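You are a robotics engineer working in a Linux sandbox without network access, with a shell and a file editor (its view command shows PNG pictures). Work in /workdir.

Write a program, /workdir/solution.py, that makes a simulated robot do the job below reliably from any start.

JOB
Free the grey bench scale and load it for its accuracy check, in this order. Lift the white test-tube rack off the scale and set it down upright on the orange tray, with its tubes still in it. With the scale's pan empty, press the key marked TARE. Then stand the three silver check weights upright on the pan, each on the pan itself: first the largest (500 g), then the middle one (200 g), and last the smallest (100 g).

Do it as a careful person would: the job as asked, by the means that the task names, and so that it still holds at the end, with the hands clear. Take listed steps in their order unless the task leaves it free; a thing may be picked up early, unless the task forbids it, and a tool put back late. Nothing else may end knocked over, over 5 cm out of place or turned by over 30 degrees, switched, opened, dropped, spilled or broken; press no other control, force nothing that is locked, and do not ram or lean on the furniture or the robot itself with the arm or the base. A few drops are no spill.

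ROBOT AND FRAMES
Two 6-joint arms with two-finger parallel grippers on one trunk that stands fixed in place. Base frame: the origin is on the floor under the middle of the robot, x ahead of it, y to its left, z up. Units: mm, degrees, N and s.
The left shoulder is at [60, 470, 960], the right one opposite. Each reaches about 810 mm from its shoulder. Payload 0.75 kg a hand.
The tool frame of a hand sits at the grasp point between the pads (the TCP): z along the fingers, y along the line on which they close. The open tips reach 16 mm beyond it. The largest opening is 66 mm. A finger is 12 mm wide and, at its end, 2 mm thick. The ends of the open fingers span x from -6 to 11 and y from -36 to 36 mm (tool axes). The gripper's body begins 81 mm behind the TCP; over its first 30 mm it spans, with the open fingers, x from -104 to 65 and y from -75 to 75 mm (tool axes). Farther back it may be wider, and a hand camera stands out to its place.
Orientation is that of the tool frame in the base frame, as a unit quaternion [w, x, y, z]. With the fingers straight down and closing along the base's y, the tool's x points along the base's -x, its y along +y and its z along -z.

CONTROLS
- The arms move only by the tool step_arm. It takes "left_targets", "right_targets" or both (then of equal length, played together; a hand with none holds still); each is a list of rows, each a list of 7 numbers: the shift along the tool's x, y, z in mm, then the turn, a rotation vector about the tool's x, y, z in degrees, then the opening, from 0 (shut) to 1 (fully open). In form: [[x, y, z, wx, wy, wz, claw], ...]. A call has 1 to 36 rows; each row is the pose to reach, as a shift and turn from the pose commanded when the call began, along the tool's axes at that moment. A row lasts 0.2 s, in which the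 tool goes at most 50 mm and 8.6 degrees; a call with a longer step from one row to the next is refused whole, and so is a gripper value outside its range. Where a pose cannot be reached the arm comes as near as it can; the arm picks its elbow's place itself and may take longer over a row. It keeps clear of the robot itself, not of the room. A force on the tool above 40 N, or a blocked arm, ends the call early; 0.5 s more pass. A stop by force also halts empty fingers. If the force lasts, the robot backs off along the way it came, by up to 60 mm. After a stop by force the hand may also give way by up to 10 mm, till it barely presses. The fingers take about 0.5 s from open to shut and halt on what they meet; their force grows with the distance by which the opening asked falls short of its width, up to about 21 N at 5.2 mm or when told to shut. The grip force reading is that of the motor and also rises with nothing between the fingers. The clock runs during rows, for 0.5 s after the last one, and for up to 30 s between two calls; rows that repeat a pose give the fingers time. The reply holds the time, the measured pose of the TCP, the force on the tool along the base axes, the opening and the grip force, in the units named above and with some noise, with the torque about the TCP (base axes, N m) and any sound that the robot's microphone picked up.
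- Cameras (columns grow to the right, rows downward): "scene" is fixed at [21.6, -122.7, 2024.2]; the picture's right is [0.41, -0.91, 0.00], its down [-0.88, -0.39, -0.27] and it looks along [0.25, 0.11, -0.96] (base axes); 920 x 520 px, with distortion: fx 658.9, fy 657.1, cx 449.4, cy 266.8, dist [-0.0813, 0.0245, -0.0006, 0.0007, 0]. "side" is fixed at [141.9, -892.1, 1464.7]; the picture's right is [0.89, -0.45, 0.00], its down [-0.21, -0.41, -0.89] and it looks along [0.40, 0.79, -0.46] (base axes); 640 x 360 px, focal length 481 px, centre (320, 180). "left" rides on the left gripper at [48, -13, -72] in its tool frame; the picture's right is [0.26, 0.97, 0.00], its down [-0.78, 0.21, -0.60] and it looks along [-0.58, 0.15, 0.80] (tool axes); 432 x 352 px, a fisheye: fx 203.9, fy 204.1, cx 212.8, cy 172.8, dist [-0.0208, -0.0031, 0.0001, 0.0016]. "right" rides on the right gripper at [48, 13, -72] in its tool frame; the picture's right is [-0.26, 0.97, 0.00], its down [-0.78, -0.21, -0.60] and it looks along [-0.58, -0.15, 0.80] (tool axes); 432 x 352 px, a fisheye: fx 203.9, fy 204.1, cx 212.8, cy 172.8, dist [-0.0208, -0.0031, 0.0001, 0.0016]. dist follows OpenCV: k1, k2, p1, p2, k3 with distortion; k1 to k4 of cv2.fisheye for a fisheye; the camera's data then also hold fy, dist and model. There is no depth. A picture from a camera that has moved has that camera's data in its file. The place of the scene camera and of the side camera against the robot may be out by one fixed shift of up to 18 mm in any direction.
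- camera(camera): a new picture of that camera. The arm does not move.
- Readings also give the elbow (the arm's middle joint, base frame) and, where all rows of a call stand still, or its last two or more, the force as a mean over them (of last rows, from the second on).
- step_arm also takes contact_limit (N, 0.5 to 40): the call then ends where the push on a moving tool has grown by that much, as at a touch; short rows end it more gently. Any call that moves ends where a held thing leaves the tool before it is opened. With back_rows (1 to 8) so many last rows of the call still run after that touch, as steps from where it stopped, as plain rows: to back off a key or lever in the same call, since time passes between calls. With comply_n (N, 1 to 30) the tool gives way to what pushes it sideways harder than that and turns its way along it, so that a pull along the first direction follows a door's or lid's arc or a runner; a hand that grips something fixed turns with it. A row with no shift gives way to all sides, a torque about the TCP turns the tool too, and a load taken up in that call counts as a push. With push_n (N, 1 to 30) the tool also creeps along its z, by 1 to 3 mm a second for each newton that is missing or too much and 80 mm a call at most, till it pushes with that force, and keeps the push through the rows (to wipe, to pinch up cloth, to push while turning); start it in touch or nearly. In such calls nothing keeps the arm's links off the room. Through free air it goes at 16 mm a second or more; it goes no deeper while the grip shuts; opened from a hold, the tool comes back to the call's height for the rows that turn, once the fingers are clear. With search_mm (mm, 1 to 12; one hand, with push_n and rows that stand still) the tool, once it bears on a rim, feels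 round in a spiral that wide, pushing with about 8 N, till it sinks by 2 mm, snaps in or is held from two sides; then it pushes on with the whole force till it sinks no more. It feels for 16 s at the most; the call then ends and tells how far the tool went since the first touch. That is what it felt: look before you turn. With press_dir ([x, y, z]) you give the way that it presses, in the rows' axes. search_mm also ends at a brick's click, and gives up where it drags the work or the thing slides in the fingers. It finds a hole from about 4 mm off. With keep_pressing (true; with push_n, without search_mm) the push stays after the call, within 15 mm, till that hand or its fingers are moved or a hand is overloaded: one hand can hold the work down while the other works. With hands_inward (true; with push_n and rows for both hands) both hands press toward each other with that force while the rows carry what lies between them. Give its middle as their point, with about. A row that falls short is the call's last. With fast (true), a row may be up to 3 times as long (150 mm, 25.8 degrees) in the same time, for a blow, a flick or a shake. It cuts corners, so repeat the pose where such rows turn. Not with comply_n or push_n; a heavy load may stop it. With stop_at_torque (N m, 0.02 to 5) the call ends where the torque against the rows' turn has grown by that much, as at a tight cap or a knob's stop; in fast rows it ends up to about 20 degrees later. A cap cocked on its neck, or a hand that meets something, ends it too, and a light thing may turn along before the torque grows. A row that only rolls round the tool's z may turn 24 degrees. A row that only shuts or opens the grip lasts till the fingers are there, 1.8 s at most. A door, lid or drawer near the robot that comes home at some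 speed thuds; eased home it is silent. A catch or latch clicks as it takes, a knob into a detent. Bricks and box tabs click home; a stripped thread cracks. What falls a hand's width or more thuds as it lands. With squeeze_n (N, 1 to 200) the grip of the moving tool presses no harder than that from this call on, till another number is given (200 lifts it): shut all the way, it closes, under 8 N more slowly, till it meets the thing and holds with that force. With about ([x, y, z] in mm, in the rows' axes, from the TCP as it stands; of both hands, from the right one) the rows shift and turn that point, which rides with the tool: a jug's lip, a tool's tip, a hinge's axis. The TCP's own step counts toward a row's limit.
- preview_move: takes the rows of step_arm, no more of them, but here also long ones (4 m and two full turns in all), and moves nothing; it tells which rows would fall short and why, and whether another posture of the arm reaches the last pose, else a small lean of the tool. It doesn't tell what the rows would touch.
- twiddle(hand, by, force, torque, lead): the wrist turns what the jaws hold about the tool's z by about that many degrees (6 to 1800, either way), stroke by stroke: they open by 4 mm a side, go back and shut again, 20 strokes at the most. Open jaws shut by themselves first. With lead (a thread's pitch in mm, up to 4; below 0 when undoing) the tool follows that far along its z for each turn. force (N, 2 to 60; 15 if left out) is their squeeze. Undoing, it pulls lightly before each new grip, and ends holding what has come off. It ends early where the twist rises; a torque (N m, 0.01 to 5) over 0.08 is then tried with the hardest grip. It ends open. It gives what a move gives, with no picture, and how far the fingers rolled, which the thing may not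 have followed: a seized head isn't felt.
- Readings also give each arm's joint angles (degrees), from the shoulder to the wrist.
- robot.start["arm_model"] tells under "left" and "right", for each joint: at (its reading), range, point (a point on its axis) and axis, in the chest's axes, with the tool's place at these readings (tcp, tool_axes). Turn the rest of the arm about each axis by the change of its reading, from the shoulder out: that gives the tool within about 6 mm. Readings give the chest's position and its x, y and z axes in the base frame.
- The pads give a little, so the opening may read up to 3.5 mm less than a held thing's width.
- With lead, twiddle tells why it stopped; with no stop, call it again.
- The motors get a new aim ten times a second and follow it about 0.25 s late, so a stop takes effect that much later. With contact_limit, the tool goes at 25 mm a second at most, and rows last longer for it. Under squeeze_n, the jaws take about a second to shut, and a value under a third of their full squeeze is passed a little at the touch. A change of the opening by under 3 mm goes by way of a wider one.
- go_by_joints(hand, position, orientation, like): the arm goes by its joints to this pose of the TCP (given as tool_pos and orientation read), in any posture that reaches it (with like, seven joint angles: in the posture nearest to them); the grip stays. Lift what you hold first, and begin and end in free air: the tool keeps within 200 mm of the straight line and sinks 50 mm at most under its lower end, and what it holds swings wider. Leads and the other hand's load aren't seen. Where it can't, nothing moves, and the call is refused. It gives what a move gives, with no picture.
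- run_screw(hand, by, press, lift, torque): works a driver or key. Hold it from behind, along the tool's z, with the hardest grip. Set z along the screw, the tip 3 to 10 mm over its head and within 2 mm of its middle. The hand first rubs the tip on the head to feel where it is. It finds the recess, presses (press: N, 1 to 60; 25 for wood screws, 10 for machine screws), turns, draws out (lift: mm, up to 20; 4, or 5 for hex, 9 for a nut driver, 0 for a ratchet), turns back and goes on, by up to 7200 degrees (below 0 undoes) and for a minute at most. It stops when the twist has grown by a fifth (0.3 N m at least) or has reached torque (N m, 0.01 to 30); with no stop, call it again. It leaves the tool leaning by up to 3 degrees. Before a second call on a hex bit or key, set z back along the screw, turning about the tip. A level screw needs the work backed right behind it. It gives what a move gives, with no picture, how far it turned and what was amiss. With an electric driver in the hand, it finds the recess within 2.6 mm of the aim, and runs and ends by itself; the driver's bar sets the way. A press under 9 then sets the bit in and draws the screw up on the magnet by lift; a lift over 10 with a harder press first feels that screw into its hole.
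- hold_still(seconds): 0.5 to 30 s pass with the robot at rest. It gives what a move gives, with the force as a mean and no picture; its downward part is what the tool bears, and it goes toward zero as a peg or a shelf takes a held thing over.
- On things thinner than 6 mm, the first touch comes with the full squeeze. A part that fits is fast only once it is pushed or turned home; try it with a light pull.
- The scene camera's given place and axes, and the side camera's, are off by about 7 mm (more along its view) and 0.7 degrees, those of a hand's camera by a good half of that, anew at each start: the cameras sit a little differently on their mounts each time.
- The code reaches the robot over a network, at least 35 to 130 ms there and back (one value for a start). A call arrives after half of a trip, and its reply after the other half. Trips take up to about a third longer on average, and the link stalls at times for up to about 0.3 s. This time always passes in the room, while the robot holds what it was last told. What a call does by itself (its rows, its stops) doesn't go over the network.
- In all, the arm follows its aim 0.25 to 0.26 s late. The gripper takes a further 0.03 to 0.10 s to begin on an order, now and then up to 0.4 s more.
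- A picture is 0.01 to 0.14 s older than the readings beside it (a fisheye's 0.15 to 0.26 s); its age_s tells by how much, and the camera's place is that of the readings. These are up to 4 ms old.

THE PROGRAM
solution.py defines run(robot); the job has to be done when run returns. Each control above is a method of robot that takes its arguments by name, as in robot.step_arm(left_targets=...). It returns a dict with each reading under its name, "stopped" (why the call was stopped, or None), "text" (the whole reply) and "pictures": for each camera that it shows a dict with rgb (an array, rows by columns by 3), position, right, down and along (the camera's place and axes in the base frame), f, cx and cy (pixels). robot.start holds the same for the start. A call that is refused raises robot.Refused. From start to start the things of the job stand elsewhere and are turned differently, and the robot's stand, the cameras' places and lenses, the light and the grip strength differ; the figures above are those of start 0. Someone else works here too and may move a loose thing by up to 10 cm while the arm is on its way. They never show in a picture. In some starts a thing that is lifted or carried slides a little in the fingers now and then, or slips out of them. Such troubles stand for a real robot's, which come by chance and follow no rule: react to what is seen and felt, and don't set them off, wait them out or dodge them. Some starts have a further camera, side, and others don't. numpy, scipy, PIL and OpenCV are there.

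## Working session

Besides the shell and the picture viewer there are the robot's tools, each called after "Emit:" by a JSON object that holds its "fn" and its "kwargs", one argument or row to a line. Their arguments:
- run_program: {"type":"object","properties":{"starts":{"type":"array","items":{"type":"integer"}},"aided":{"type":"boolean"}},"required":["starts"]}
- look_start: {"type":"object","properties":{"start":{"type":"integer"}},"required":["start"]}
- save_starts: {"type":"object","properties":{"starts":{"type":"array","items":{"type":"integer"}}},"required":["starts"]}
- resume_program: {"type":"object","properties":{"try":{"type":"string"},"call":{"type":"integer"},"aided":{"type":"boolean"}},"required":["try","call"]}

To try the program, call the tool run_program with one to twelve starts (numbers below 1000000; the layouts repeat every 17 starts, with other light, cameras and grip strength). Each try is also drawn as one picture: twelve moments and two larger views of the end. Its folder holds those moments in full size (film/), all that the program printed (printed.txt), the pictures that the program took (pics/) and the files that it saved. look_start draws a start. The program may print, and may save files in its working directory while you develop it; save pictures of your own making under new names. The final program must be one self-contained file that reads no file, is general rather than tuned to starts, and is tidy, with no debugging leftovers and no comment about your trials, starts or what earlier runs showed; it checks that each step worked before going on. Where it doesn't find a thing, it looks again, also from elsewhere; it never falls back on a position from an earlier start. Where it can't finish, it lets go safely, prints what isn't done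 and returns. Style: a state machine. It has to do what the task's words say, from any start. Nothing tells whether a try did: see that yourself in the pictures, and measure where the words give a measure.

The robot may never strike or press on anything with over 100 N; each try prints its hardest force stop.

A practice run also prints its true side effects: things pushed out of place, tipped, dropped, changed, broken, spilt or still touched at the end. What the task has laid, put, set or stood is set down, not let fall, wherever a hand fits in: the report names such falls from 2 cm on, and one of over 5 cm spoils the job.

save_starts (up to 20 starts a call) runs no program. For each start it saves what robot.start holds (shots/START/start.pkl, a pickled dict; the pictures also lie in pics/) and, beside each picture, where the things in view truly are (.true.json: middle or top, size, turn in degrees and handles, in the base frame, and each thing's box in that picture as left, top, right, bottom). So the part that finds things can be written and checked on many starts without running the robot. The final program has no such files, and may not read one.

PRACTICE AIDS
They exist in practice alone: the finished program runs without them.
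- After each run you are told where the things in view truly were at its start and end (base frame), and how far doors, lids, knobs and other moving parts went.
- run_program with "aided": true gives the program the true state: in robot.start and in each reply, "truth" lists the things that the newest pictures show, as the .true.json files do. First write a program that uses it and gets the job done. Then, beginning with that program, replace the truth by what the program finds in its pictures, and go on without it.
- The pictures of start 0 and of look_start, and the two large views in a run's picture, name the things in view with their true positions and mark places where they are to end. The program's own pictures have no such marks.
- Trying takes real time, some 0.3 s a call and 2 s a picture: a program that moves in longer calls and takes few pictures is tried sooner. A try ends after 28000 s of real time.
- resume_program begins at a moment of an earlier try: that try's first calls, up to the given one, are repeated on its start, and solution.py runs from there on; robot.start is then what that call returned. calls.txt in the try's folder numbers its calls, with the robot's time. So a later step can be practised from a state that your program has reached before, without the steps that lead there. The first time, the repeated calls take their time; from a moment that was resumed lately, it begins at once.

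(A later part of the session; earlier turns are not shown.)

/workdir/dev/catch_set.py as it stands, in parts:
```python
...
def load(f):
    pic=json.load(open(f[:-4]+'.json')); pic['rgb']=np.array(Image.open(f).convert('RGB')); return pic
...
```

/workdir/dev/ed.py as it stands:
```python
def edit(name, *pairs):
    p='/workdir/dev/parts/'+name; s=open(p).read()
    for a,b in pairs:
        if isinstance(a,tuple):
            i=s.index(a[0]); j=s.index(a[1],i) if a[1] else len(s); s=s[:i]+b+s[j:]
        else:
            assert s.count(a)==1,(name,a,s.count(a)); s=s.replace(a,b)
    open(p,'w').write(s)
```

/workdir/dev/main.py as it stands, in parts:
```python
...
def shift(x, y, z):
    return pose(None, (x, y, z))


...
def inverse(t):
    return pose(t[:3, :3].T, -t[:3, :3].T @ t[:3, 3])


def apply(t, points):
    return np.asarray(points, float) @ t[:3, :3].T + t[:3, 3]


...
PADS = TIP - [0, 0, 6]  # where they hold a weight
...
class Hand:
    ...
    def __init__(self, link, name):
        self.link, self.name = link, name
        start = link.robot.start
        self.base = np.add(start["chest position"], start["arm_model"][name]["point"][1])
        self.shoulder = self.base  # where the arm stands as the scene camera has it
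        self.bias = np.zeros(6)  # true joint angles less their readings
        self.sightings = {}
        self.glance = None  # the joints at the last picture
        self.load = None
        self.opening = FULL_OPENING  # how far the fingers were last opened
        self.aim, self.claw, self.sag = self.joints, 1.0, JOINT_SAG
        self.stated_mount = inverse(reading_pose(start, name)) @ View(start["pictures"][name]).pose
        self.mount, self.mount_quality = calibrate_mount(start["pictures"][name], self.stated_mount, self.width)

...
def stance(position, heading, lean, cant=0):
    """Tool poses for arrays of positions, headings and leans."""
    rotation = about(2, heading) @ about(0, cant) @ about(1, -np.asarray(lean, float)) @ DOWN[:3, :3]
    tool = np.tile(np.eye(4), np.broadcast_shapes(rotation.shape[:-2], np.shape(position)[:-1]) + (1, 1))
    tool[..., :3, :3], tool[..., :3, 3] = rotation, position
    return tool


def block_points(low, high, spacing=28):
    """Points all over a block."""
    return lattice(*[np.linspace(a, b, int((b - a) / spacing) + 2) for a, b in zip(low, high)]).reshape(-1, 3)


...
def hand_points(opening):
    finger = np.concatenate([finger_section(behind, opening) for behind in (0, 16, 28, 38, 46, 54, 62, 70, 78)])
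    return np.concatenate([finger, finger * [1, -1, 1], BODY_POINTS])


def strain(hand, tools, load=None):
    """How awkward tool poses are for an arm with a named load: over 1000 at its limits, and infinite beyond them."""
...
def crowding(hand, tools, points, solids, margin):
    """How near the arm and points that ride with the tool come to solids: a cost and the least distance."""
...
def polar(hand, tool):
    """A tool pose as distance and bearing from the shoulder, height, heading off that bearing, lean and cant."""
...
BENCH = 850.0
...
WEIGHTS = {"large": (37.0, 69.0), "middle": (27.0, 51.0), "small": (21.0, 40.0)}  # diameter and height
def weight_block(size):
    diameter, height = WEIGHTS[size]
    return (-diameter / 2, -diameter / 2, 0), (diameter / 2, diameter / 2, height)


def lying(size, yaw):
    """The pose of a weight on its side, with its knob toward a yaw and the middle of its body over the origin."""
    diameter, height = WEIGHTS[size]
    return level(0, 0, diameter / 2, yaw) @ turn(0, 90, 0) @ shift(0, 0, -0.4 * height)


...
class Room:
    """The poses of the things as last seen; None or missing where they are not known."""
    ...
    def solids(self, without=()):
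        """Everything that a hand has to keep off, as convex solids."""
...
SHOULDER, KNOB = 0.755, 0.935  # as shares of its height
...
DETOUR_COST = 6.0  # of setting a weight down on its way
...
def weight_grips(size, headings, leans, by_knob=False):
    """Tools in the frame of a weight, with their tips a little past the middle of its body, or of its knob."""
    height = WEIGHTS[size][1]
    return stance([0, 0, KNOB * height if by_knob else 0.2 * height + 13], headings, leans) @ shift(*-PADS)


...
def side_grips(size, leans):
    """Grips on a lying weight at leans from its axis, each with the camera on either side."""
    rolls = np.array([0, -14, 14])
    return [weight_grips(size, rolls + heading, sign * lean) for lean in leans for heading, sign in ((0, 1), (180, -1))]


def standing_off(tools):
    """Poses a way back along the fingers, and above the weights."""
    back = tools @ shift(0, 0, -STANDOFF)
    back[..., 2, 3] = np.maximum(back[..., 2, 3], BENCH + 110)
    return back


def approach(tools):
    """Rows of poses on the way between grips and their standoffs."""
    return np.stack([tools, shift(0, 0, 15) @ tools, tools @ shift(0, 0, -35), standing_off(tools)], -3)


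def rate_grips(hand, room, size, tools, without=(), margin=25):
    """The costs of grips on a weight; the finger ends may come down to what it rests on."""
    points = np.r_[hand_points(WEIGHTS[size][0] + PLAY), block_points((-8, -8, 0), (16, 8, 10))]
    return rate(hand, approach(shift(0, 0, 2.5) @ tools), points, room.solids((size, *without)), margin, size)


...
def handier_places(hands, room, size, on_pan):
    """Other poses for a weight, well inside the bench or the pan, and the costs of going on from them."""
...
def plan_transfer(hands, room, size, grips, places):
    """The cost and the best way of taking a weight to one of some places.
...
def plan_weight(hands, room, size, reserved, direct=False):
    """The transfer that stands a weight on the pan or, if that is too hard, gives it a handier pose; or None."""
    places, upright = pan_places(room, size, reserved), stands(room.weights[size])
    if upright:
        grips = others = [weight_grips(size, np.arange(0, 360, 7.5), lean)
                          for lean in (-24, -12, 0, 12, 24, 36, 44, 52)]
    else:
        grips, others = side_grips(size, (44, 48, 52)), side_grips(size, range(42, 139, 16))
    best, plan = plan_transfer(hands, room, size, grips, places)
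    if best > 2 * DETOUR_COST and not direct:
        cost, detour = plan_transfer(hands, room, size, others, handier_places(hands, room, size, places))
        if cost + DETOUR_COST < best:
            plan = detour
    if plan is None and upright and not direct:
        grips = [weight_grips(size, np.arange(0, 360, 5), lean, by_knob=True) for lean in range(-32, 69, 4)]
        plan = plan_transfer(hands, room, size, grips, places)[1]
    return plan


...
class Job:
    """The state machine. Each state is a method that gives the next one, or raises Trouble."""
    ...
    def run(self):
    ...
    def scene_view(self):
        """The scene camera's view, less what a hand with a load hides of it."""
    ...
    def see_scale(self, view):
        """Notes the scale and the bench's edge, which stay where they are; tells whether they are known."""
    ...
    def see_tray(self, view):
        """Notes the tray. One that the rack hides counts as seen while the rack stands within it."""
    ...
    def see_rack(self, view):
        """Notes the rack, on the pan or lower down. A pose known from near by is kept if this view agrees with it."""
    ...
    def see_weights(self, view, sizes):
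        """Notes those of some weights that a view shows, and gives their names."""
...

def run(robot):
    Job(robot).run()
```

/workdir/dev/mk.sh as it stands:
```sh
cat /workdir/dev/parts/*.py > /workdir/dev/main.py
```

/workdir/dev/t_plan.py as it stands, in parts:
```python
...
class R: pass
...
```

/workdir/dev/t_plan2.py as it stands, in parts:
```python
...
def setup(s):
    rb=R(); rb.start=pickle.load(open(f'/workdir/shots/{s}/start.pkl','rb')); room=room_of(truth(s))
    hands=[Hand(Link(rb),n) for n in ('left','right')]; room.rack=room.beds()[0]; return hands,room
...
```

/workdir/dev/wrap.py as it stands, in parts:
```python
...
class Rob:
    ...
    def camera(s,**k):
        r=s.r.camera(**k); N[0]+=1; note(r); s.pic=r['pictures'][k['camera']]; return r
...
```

View /workdir/dev/a.png

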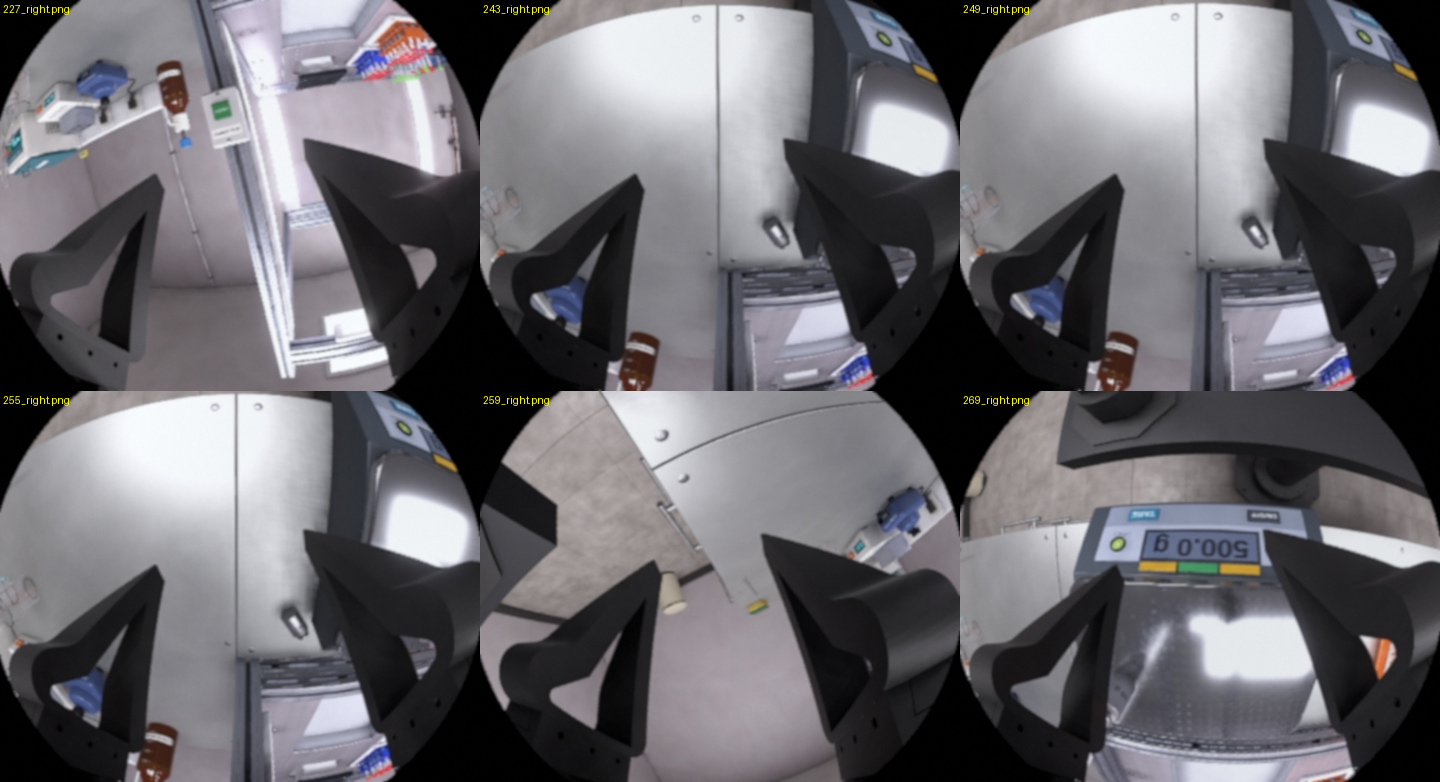

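```bash
cd /workdir/dev; cat > t_78.py <<'EOF'
from t_plan2 import *
hands,room=setup(4); print(room.pan[:3,3],room.front)
room.weights['large']=shift(501,-408,961); room.post=-560
size='middle'; d,h=WEIGHTS[size]; hand=hands[1]
for yaw in (35,215):
    W=shift(610,-492,BENCH)@lying(size,yaw); room.weights[size]=W
    t0=time.time(); print(yaw,'plan',plan_weight(hands,room,size,np.zeros((0,3))) is not None,time.time()-t0)
    for along in (0.2*h,0.2*h+13,0.62*h,KNOB*h):
      for play in (20,12):
        res=[]
        for roll in (0,-14,14,-24,24,-34,34):
          for lean in range(26,155,8):
            for heading,sign in ((0,1),(180,-1)):
              for deep in (0,4):
                T=W@stance([0,0,along],heading+roll,sign*lean)@shift(*-PADS)@shift(0,0,-deep)
                ways=approach(shift(0,0,2.5)@T[None]); st=strain(hand,ways).max(-1)
                if st[0]<1000:
                    g=d*(0.74 if along>0.8*h else 1)
                    pts=np.r_[hand_points(g+play), block_points((-8, -8, 0), (16, 8, 10))]
                    least=crowding(hand,ways,pts,room.solids((size,)),25)[1].min()
                    res.append((round(float(least),1),roll,sign*lean,deep,round(float(st[0]))))
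        print(' along',round(along),'play',play,sorted(res)[::-1][:4])
EOF
python t_78.py
```

```text
[ 480. -320.  961.] 298.0
35 plan False 0.714418888092041
 along 10 play 20 [(6.3, 14, -114, 4, 1), (6.0, 0, 146, 4, 2), (5.9, 14, 122, 4, 1), (5.9, 14, -122, 4, 1)]
 along 10 play 12 [(7.3, 14, -114, 4, 1), (6.9, 14, -122, 4, 1), (6.8, 14, 122, 4, 1), (6.5, 14, 130, 4, 1)]
 along 23 play 20 [(2.0, 24, -122, 4, 1), (1.8, 24, -114, 4, 3), (1.7, 24, -130, 4, 1), (1.6, 24, 130, 4, 1)]
 along 23 play 12 [(4.5, 24, -106, 4, 7), (4.5, 14, 138, 4, 1), (4.2, 14, 130, 4, 1), (4.2, 14, -130, 4, 1)]
 along 32 play 20 [(1.4, 24, 138, 4, 1), (1.2, 24, -130, 4, 1), (1.1, 24, 130, 4, 1), (0.8, 24, -122, 4, 2)]
 along 32 play 12 [(3.6, 24, -114, 4, 4), (3.3, 24, -130, 4, 1), (3.2, 24, 130, 4, 1), (3.1, 24, -122, 4, 2)]
 along 48 play 20 [(3.5, 24, -122, 4, 2), (2.8, 24, 138, 4, 1), (2.8, 24, -130, 4, 1), (0.5, 34, -122, 4, 5)]
 along 48 play 12 [(5.1, 24, -122, 4, 2), (4.8, 24, -130, 4, 1), (4.4, 24, 138, 4, 1), (3.4, 14, -114, 4, 2)]
215 plan True 1.045241117477417
 along 10 play 20 [(1.2, -24, 66, 4, 4), (0.7, -14, -34, 4, 2), (0.7, -24, 58, 4, 2), (0.7, -24, -42, 4, 1)]
 along 10 play 12 [(4.1, -24, 66, 4, 4), (3.7, -24, 58, 4, 2), (3.3, -24, -50, 4, 1), (3.2, -24, 50, 4, 1)]
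 along 23 play 20 [(4.5, -14, -42, 4, 1), (4.2, -14, 50, 4, 1), (4.2, -14, -50, 4, 1), (4.0, -14, 58, 4, 1)]
 along 23 play 12 [(6.9, -14, 58, 4, 1), (6.8, -14, -58, 4, 1), (6.7, -14, 66, 4, 1), (6.5, -14, 50, 4, 1)]
 along 32 play 20 [(6.6, 0, -34, 4, 2), (6.3, -14, 66, 4, 1), (5.9, -14, 58, 4, 1), (5.9, -14, -58, 4, 1)]
 along 32 play 12 [(7.3, -14, 66, 4, 1), (6.9, -14, 58, 4, 1), (6.8, -14, -58, 4, 1), (6.6, 0, -34, 4, 2)]
 along 48 play 20 [(9.3, 0, -42, 4, 2), (8.0, 0, -50, 4, 1), (7.8, -14, 82, 4, 4), (7.7, -14, 74, 4, 2)]
 along 48 play 12 [(9.3, 0, -42, 4, 2), (9.2, -14, 82, 4, 4), (8.7, -14, 74, 4, 2), (8.2, -14, 66, 4, 1)]
```

```bash
cd /workdir/dev; cat > t_78b.py <<'EOF'
from t_plan2 import *
def cramped(size,deep,shares,leans,rolls):
    height=WEIGHTS[size][1]; rolls=np.array(rolls)
    return [stance([0,0,s*height],rolls+heading,sign*lean)@shift(*-PADS-[0,0,deep]) for s in shares for lean in leans for heading,sign in ((0,1),(180,-1))]
def feas(hands,room,size,grips):
    g=np.concatenate(grips)
    return min(rate_grips(h,room,size,room.weights[size]@g).min() for h in hands)<1000
def one(k):
    rng=np.random.default_rng(k); s=k%17; hands,room=setup(s); size=list(WEIGHTS)[k%3]; d,h=WEIGHTS[size]
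    room.post=room.pan[1,3]-240
    room.weights={}
    while True:
        side=rng.choice([-1,1]); xy=room.pan[:2,3]+[rng.uniform(-60,190),side*rng.uniform(150,215)]
        W=shift(*xy,BENCH)@lying(size,rng.uniform(0,360))
        if k==0: 
            hands,room=setup(4); size='middle'; room.post=-560; room.weights={}; W=shift(610,-492,BENCH)@lying(size,35); break
        P=apply(W,block_points(*weight_block(size),8))
        if min((P@pl[:,:3].T+pl[:,3]).max(-1).min() for pl in room.solids(('bench',)))>0: break
    room.weights[size]=W
    base=feas(hands,room,size,side_grips(size,(44,48,52))+side_grips(size,range(42,139,16)))
    if base: return k,size,[1]*6
    L=range(26,155,16); R5=[0,-12,12,-24,24]
    out=[0,feas(hands,room,size,cramped(size,0,(.24,.43,.62),L,R5)),feas(hands,room,size,cramped(size,2,(.24,.43,.62),L,R5)),feas(hands,room,size,cramped(size,4,(.24,.43,.62),L,R5+[-34,34]))]
    main.PLAY=11
    out+=[feas(hands,room,size,cramped(size,0,(.24,.43,.62),L,R5+[-34,34])),feas(hands,room,size,cramped(size,3,(.24,.43,.62),L,R5+[-34,34]))]
    main.PLAY=20
    return k,size,[int(x) for x in out]
with Pool(2) as p: R=p.map(one,range(180))
print(R[0])
for size in WEIGHTS: print(size,np.sum([r[2] for r in R if r[1]==size],0),sum(r[1]==size for r in R))
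EOF
time OMP_NUM_THREADS=1 python t_78b.py; grep -n "PLAY" parts/*.py; grep -n "def grip" -A22 parts/e_hand.py
```

```text
(0, 'middle', [0, 1, 1, 1, 1, 1])
large [39 47 48 50 50 50] 59
middle [25 27 31 36 31 40] 61
small [24 28 35 39 34 42] 60
parts/p_moves.py:9:PLAY = 20.0  # how much wider than a weight the fingers open
parts/p_moves.py:89:    points = np.r_[hand_points(WEIGHTS[size][0] + PLAY), block_points((-8, -8, 0), (16, 8, 10))]
parts/p_moves.py:175:            reserved = np.r_[reserved, carried(approach(plan[2]), hand_points(WEIGHTS[size][0] + PLAY)).reshape(-1, 3)]
parts/r_job.py:504:        hand.grip(girth(size, grip) + PLAY)
144:    def grip(self, opening, rows=3):
145-        """Opens or shuts the fingers to so many mm. An opening that ends early is ordered anew."""
146-        self.opening = opening or self.opening
147-        before, claw = self.claw, opening / FULL_OPENING
148-        if claw == before:
149-            return
150-        self.claw = min(before, claw)  # till the order has gone through
151-        try:
152-            self.send([self.aim] * (rows + 2), [*np.linspace(before, claw, rows + 1)[1:], claw, claw])
153-        except Trouble:
154-            if claw < before:
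155-                raise
156-            self.send([self.aim] * 3, [claw] * 3)
157-        self.claw = claw
158-
159-    def lower(self, goal, beyond):
160-        """Creeps down to a pose, or so far beyond it, till the load is borne; tells whether it is.
161-
162-        The hand then stays behind and its force rises. A sticking joint does only the first."""
163-        stalls, height = 0, (self.tool - goal)[2, 3]
164-        for _ in range(120):
165-            if height < -beyond:
166-                break
real	0m45.604s
user	1m22.329s
sys	0m6.825s
```

```bash
cd /workdir/dev; python - <<'EOF'
from ed import edit
edit('p_moves.py',
('''def standing_off(tools):''','''def cramped_grips(size, short):
    """Grips on a lying weight that is hemmed in: rolled further, also near its ends, and so much less deep."""
    rolls, height = np.array([0, -12, 12, -24, 24, -34, 34]), WEIGHTS[size][1]
    return [stance([0, 0, share * height], rolls + heading, sign * lean) @ shift(*-PADS) @ shift(0, 0, -short)
            for share in (0.24, 0.43, 0.62) for lean in range(26, 155, 16) for heading, sign in ((0, 1), (180, -1))]


def standing_off(tools):'''),
('''    if best > 2 * DETOUR_COST and not direct:
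        cost, detour = plan_transfer(hands, room, size, others, handier_places(hands, room, size, places))
        if cost + DETOUR_COST < best:
            plan = detour
    if plan is None and upright and not direct:
        grips = [weight_grips(size, np.arange(0, 360, 5), lean, by_knob=True) for lean in range(-32, 69, 4)]
        plan = plan_transfer(hands, room, size, grips, places)[1]
    return plan
''','''    if best <= 2 * DETOUR_COST or direct:
        return plan
    handier = handier_places(hands, room, size, places)
    cost, detour = plan_transfer(hands, room, size, others, handier)
    if cost + DETOUR_COST < best:
        plan = detour
    if upright:
        grips = [weight_grips(size, np.arange(0, 360, 5), lean, by_knob=True) for lean in range(-32, 69, 4)]
        return plan or plan_transfer(hands, room, size, grips, places)[1]
    for short in (0, 2, 4):
        plan = plan or plan_transfer(hands, room, size, cramped_grips(size, short), handier)[1]
    return plan
'''))
EOF
cd /workdir; sh dev/mk.sh; diff dev/main_052.py dev/main.py | head -60; awk 'length>120' dev/main.py | wc -l
cd dev; cat > t_78c.py <<'EOF'
from t_plan2 import *
hands,room=setup(4); room.weights['large']=shift(501,-408,961); room.post=-560; size='middle'
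for dx,dy,dyaw in ((0,0,0),(-2,2,0),(0,3,8),(2,-2,-8)):
    W=shift(610+dx,-492+dy,BENCH)@lying(size,35+dyaw); room.weights[size]=W
    t0=time.time(); plan=plan_weight(hands,room,size,np.zeros((0,3)))
    if plan is None: print('none'); continue
    h,t,p,_=plan; g=inverse(W)@t
    print(h.name,polar(h,t),'pads in weight',apply(g,PADS),'to',(p@inverse(g))[:3,3],polar(h,p),f'{time.time()-t0:.1f}s')
EOF
python t_78c.py
cd /workdir; cp dev/main.py dev/main_053.py; python - <<'EOF'
s=open('/workdir/dev/main.py').read()
s=s.replace('''def run(robot):
    Job(robot).run()''','''def run(robot):
    job = Job(robot)
    if robot.start["clock"] > 100:
        job.placed, job.tared = {"rack", "large"}, True
        job.room.weights["large"] = shift(501, -408, 961)
        job.fallen["middle"] = shift(600, -520, 950)
    job.run()''')
open('/workdir/solution.py','w').write(s)
EOF
```

```text
1338a1339,1345
> def cramped_grips(size, short):
>     """Grips on a lying weight that is hemmed in: rolled further, also near its ends, and so much less deep."""
>     rolls, height = np.array([0, -12, 12, -24, 24, -34, 34]), WEIGHTS[size][1]
>     return [stance([0, 0, share * height], rolls + heading, sign * lean) @ shift(*-PADS) @ shift(0, 0, -short)
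>             for share in (0.24, 0.43, 0.62) for lean in range(26, 155, 16) for heading, sign in ((0, 1), (180, -1))]
> 
> 
1423,1427c1430,1436
<     if best > 2 * DETOUR_COST and not direct:
<         cost, detour = plan_transfer(hands, room, size, others, handier_places(hands, room, size, places))
<         if cost + DETOUR_COST < best:
<             plan = detour
<     if plan is None and upright and not direct:
---
>     if best <= 2 * DETOUR_COST or direct:
>         return plan
>     handier = handier_places(hands, room, size, places)
>     cost, detour = plan_transfer(hands, room, size, others, handier)
>     if cost + DETOUR_COST < best:
>         plan = detour
>     if upright:
1429c1438,1440
<         plan = plan_transfer(hands, room, size, grips, places)[1]
---
>         return plan or plan_transfer(hands, room, size, grips, places)[1]
>     for short in (0, 2, 4):
>         plan = plan or plan_transfer(hands, room, size, cramped_grips(size, short), handier)[1]
0
right [ 538.   -3.  869. -142.  -32.  -12.] pads in weight [ 0. -0. 12.] to [ 445. -372.  974.] [394.  14. 980.  46. -32. -12.] 1.6s
right [ 536.   -3.  869. -142.  -32.  -12.] pads in weight [ 0. -0. 12.] to [ 445. -372.  974.] [394.  14. 980.  46. -32. -12.] 1.4s
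right [ 540.   -3.  869. -134.  -32.  -12.] pads in weight [ 0.  0. 12.] to [ 445. -372.  974.] [394.  14. 980.  46. -32. -12.] 1.3s
right [543.  -3. 873.  30.  48.  12.] pads in weight [-0. -0. 12.] to [ 387. -653.  864.] [380. -28. 873.  68.  48.  12.] 1.0s
```

Emit:
{"fn": "resume_program", "kwargs": {
  "try": "052_start2078",
  "call": 193
}}

```text
start 2078: the program crashed; ended at 372 s after 0 calls; force stops 0; side effects: weight tipped; picture: runs/053_start2078/film.png
truly, at the start (base frame, mm): test-tube rack middle [510.0, -320.0, 997.0], turned 180.0 degrees; orange tray middle [514.0, 121.0, 859.0], turned -80.0 degrees; tare key middle [300.0, -389.0, 902.0], slid to -0.0 (shut 0.0, open 2.0); large check weight middle [545.0, -528.0, 884.0], turned -107.0 degrees; scale pan top [480.0, -320.0, 961.0], turned -90.0 degrees; middle check weight middle [644.0, -579.0, 875.0], turned -78.0 degrees; small check weight middle [426.0, -143.0, 870.0], turned 26.0 degrees; tube cap middle [458.0, -350.0, 1079.0], turned -133.0 degrees; empty tube middle [458.0, -350.0, 1024.0], turned -133.0 degrees; tube cap middle [500.0, -429.0, 1079.0], turned -135.0 degrees; tube cap middle [500.0, -310.0, 1079.0], turned 152.0 degrees; tube cap middle [541.0, -370.0, 1079.0], turned 134.0 degrees; waste tube middle [500.0, -429.0, 1024.0], turned -135.0 degrees; empty tube middle [500.0, -310.0, 1024.0], turned 152.0 degrees; tube cap middle [562.0, -310.0, 1079.0], turned 130.0 degrees; balance tube middle [541.0, -370.0, 1024.0], turned 134.0 degrees
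truly, at the end (base frame, mm): test-tube rack middle [513.0, 121.0, 889.0], turned -80.0 degrees; orange tray middle [514.0, 121.0, 859.0], turned -80.0 degrees; tare key middle [300.0, -389.0, 902.0], slid to -0.0 (shut 0.0, open 2.0); large check weight middle [501.0, -408.0, 996.0], turned -148.0 degrees; scale pan top [480.0, -320.0, 961.0], turned -90.0 degrees; middle check weight middle [610.0, -492.0, 864.0], turned -55.0 degrees; small check weight middle [426.0, -143.0, 870.0], turned 26.0 degrees
truly, parts that move: tare key slides from 0 (shut) to 2 (open) mm: -0 at the start, -0 to 1.5 on the way, -0 at the end; scale power key slides from 0 (shut) to 2 (open) mm: -0 at the start, -0 to -0 on the way, -0 at the end; cell light button slides from 0 (shut) to 2 (open) mm: -0 at the start, -0 to -0 on the way, -0 at the end; top drawer slides from 0 (shut) to 475 (open) mm: 0 at the start, 0 to 0 on the way, 0 at the end; second drawer slides from 0 (shut) to 475 (open) mm: 0 at the start, 0 to 0 on the way, 0 at the end; vortex mixer key slides from 0 (shut) to 2 (open) mm: -0 at the start, -0 to -0 on the way, -0 at the end
Traceback (most recent call last):
  File "solution.py", line 2098, in run
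    job = Job(robot)
  File "solution.py", line 1509, in __init__
    self.hands = [Hand(self.link, name) for name in ("left", "right")]
                  ~~~~^^^^^^^^^^^^^^^^^
  File "solution.py", line 608, in __init__
    self.stated_mount = inverse(reading_pose(start, name)) @ View(start["pictures"][name]).pose
                                                                  ~~~~~~~~~~~~~~~~~^^^^^^
KeyError: 'left'
```

```bash
cd /workdir; cp dev/main_052.py solution.py; ls runs | tail -2
```

```text
052_start2083
053_start2078
```

```bash
cd /workdir; sed -n 1,62p dev/parts/e_hand.py | grep -n "start\|def \|class " ; python - <<'EOF'
import pickle
s=open('/workdir/dev/main.py').read()
am=pickle.load(open('/workdir/shots/10/start.pkl','rb'))['arm_model']
s=s.replace('''def run(robot):
    Job(robot).run()''','''def run(robot):
    resumed = robot.start["clock"] > 100
    if resumed:
        start = dict(robot.start)
        print(sorted(start))
        pictures = dict(start["pictures"])
        for name in ("left", "right"):
            pictures.update(robot.camera(camera=name)["pictures"])
        start["pictures"] = pictures
        start.setdefault("arm_model", %r)
        robot.start = start
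    job = Job(robot)
    if resumed:
        job.placed, job.tared = {"rack", "large"}, True
        job.room.weights["large"] = shift(501, -408, 961)
        job.fallen["middle"] = shift(600, -520, 950)
    job.run()''' % am)
open('/workdir/solution.py','w').write(s)
EOF
grep -n "start" dev/main.py | grep -v "start_over\|starts" | head -20; python -c "import solution"
```

```text
8:class Trouble(Exception):
12:class Link:
15:    def __init__(self, robot):
16:        self.robot, self.readings, self.sounds = robot, robot.start, ""
18:    def step(self, name, rows):
27:    def picture(self, camera):
32:class Load:
42:class Hand:
45:    def __init__(self, link, name):
47:        start = link.robot.start
48:        self.base = np.add(start["chest position"], start["arm_model"][name]["point"][1])
56:        self.stated_mount = inverse(reading_pose(start, name)) @ View(start["pictures"][name]).pose
57:        self.mount, self.mount_quality = calibrate_mount(start["pictures"][name], self.stated_mount, self.width)
60:    def joints(self):
163:def fit_pose(residuals, start, sigma):
164:    """The pose near start with the least residuals; sigma holds the spread of its six parts."""
168:        return np.r_[residuals(start @ untwist(v * sigma)), v]
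170:    return start @ untwist(least_squares(cost, np.zeros(6), loss="soft_l1", max_nfev=15).x * sigma)
209:    def refine(self, outline, start, sigma, reaches):
210:        """The pose near start in which an outline, given as a function of the pose, lies best on the edges."""
211:        frame = start
222:                             start, sigma)
355:def align_deck(view, start, sigma, reaches):
357:    rack, (middles, tangents) = start, deck_bars()
362:        rack = fit_pose(lambda t: ((view.pixels(middles, t) - pixels) * normal).sum(1) * weight, start, sigma)
568:        self.robot, self.readings, self.sounds = robot, robot.start, ""
599:        start = link.robot.start
600:        self.base = np.add(start["chest position"], start["arm_model"][name]["point"][1])
608:        self.stated_mount = inverse(reading_pose(start, name)) @ View(start["pictures"][name]).pose
609:        self.mount, self.mount_quality = calibrate_mount(start["pictures"][name], self.stated_mount, self.width)
```

Emit:
{"fn": "resume_program", "kwargs": {
  "try": "052_start2078",
  "call": 193
}}

```text
start 2078: the program ran to its end; ended at 610 s after 51 calls; force stops 0; side effects: weight tipped; picture: runs/054_start2078/film.png
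truly, at the start (base frame, mm): test-tube rack middle [510.0, -320.0, 997.0], turned 180.0 degrees; orange tray middle [514.0, 121.0, 859.0], turned -80.0 degrees; tare key middle [300.0, -389.0, 902.0], slid to -0.0 (shut 0.0, open 2.0); large check weight middle [545.0, -528.0, 884.0], turned -107.0 degrees; scale pan top [480.0, -320.0, 961.0], turned -90.0 degrees; middle check weight middle [644.0, -579.0, 875.0], turned -78.0 degrees; small check weight middle [426.0, -143.0, 870.0], turned 26.0 degrees; tube cap middle [458.0, -350.0, 1079.0], turned -133.0 degrees; empty tube middle [458.0, -350.0, 1024.0], turned -133.0 degrees; tube cap middle [500.0, -429.0, 1079.0], turned -135.0 degrees; tube cap middle [500.0, -310.0, 1079.0], turned 152.0 degrees; tube cap middle [541.0, -370.0, 1079.0], turned 134.0 degrees; waste tube middle [500.0, -429.0, 1024.0], turned -135.0 degrees; empty tube middle [500.0, -310.0, 1024.0], turned 152.0 degrees; tube cap middle [562.0, -310.0, 1079.0], turned 130.0 degrees; balance tube middle [541.0, -370.0, 1024.0], turned 134.0 degrees
truly, at the end (base frame, mm): test-tube rack middle [513.0, 121.0, 889.0], turned -80.0 degrees; orange tray middle [514.0, 121.0, 859.0], turned -80.0 degrees; tare key middle [300.0, -389.0, 902.0], slid to -0.0 (shut 0.0, open 2.0); large check weight middle [501.0, -408.0, 996.0], turned -148.0 degrees; scale pan top [480.0, -320.0, 961.0], turned -90.0 degrees; middle check weight middle [610.0, -492.0, 864.0], turned -55.0 degrees; small check weight middle [426.0, -143.0, 870.0], turned 26.0 degrees
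truly, parts that move: tare key slides from 0 (shut) to 2 (open) mm: -0 at the start, -0 to -0 on the way, -0 at the end; scale power key slides from 0 (shut) to 2 (open) mm: -0 at the start, -0 to -0 on the way, -0 at the end; cell light button slides from 0 (shut) to 2 (open) mm: -0 at the start, -0 to -0 on the way, -0 at the end; top drawer slides from 0 (shut) to 475 (open) mm: 0 at the start, 0 to 0 on the way, 0 at the end; vortex mixer key slides from 0 (shut) to 2 (open) mm: -0 at the start, -0 to -0 on the way, -0 at the end; second drawer slides from 0 (shut) to 475 (open) mm: 0 at the start, 0 to 0 on the way, 0 at the end; vortex cup slides from 0 (shut) to 3 (open) mm: -0 at the start, -0 to -0 on the way, -0 at the end; dispenser plunger slides from 0 (shut) to 28 (open) mm: -0 at the start, -0 to -0 on the way, -0 at the end
['arm_model', 'chest axes', 'chest position', 'clock', 'left_elbow', 'left_finger_force', 'left_force', 'left_grip_width', 'left_joint angles', 'left_moment', 'left_orientation', 'left_tool_pos', 'pictures', 'right_elbow', 'right_finger_force', 'right_force', 'right_grip_width', 'right_joint angles', 'right_moment', 'right_orientation', 'right_tool_pos', 'stopped', 'taken', 'text']
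take_weight: the middle weight is not where it was seen
take_weight: the middle weight is not where it was seen
take_weight: the middle weight is out of reach
take_weight: the middle weight is out of reach
take_weight: the middle weight is out of reach
take_weight: the middle weight is out of reach
take_weight: the middle weight is out of reach
take_weight: the middle weight is not where it was seen
take_weight: the middle weight is out of reach
take_weight: the middle weight is out of reach
take_weight: the middle weight is out of reach
take_weight: the middle weight is out of reach
Not done: standing the middle weight on the pan, standing the small weight on the pan
```

```bash
cd /workdir; cp dev/main_052.py solution.py; ls runs | tail -2
```

```text
053_start2078
054_start2078
```

```bash
cd /workdir/dev; cat > t_78d.py <<'EOF'
from t_plan2 import *
import json,glob
from PIL import Image
def load(f):
    pic=json.load(open(f[:-4]+'.json')); pic['rgb']=np.array(Image.open(f).convert('RGB')); return pic
P='/workdir/runs/052_start2078/pics/'
fs=sorted(glob.glob(P+'*_scene.png')); num=lambda f:int(f.split('/')[-1][:3])
print([num(f) for f in fs if 170<num(f)<260])
hands,_=setup(4)
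def mk():
    job=Job.__new__(Job); job.hands=hands; job.room=Room(); job.scene_error=None; job.backdrop=None; job.fallen={}; job.misses=[]; job.tubes=None; job.tubes_lost=0; job.placed=set(); job.strayed=set(); job.tared=True; job.post_sought=True; job.pinch=None
    return job
class L:
    def picture(s,c): return load(s.f)
job=mk(); job.link=L()
job.link.f=[f for f in fs if num(f)<215][-1]; print('backdrop',num(job.link.f))
v=job.scene_view(); print(job.see_scale(v),job.see_rack(v),job.see_tray(v)); v=job.scene_view(); job.see_scale(v); job.see_rack(v); job.see_tray(v)
room=job.room; print('pan',room.pan[:3,3],'front',room.front)
job.placed={'rack','large'}; room.weights['large']=shift(*room.pan[:3,3]+[21,-88,0]); room.post=-560; back=v
for name,bd in (('with backdrop',back),('without',None)):
    job.backdrop=bd; job.misses=[]; job.fallen={'middle':shift(600,-520,950)}
    for n in (225,231,241)[:3 if bd else 2]:
        job.link.f=P+f'{n}_scene.png'; room.weights.pop('middle',None)
        found=job.see_weights(job.scene_view(),list(WEIGHTS))
        if 'middle' not in found: print(name,n,'not found'); continue
        W=room.weights['middle']; plan=plan_weight(hands,room,'middle',np.zeros((0,3)))
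        print(name,n,'mid',apply(W,[0,0,25])-room.pan[:3,3]+[480,-320,961],'axis',(W[:3,2]*100),'plan',plan is not None,flush=True)
        job.misses.append(('middle',W))
EOF
time timeout 100 python t_78d.py
```

```text
[198, 199, 224, 225, 229, 230, 231, 232, 233, 234, 239, 240, 241, 245, 246, 247, 251, 252, 253]
backdrop 199
True True True
pan [ 485. -306.  961.] front 306.4780957500285
with backdrop 225 mid [ 802. -852.  875.] axis [  0.   0. 100.] plan False
with backdrop 231 mid [ 791. -823.  875.] axis [  0.   0. 100.] plan False
with backdrop 241 not found
without 225 mid [ 777. -668.  864.] axis [-94. -33.   0.] plan False
without 231 mid [ 766. -639.  864.] axis [-94. -34.   0.] plan False
real	0m38.184s
user	0m38.251s
sys	0m0.863s
```

```bash
cd /workdir; cp dev/main_052.py solution.py; ls runs/052_start2083; for f in runs/052_start2083/solution.py; do [ -f $f ] && cmp $f solution.py && echo "identical to the file that was tried"; done; python -c "import solution; print('imports')"; grep -n -i -E "open\(|truth|pickle|resumed|cramped|trial|debug|TODO|np\.load|imread|imwrite" solution.py; tail -4 solution.py; head -22 solution.py
```

```text
calls.txt
film
film.png
pics
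printed.txt
solution.py
identical to the file that was tried
imports


def run(robot):
    Job(robot).run()
"""Free the bench scale, tare it and load it with its three check weights."""
import contextlib
import itertools
from dataclasses import dataclass

import cv2
import numpy as np
from scipy import ndimage
from scipy.optimize import least_squares
from scipy.spatial.transform import Rotation

# ---------------------------------------------------------------- geometry
# Poses are 4 x 4 matrices; lengths are in mm and angles in degrees.


def pose(rotation=None, position=(0, 0, 0)):
    t = np.eye(4)
    if rotation is not None:
        t[:3, :3] = rotation
    t[:3, 3] = position
    return t
```

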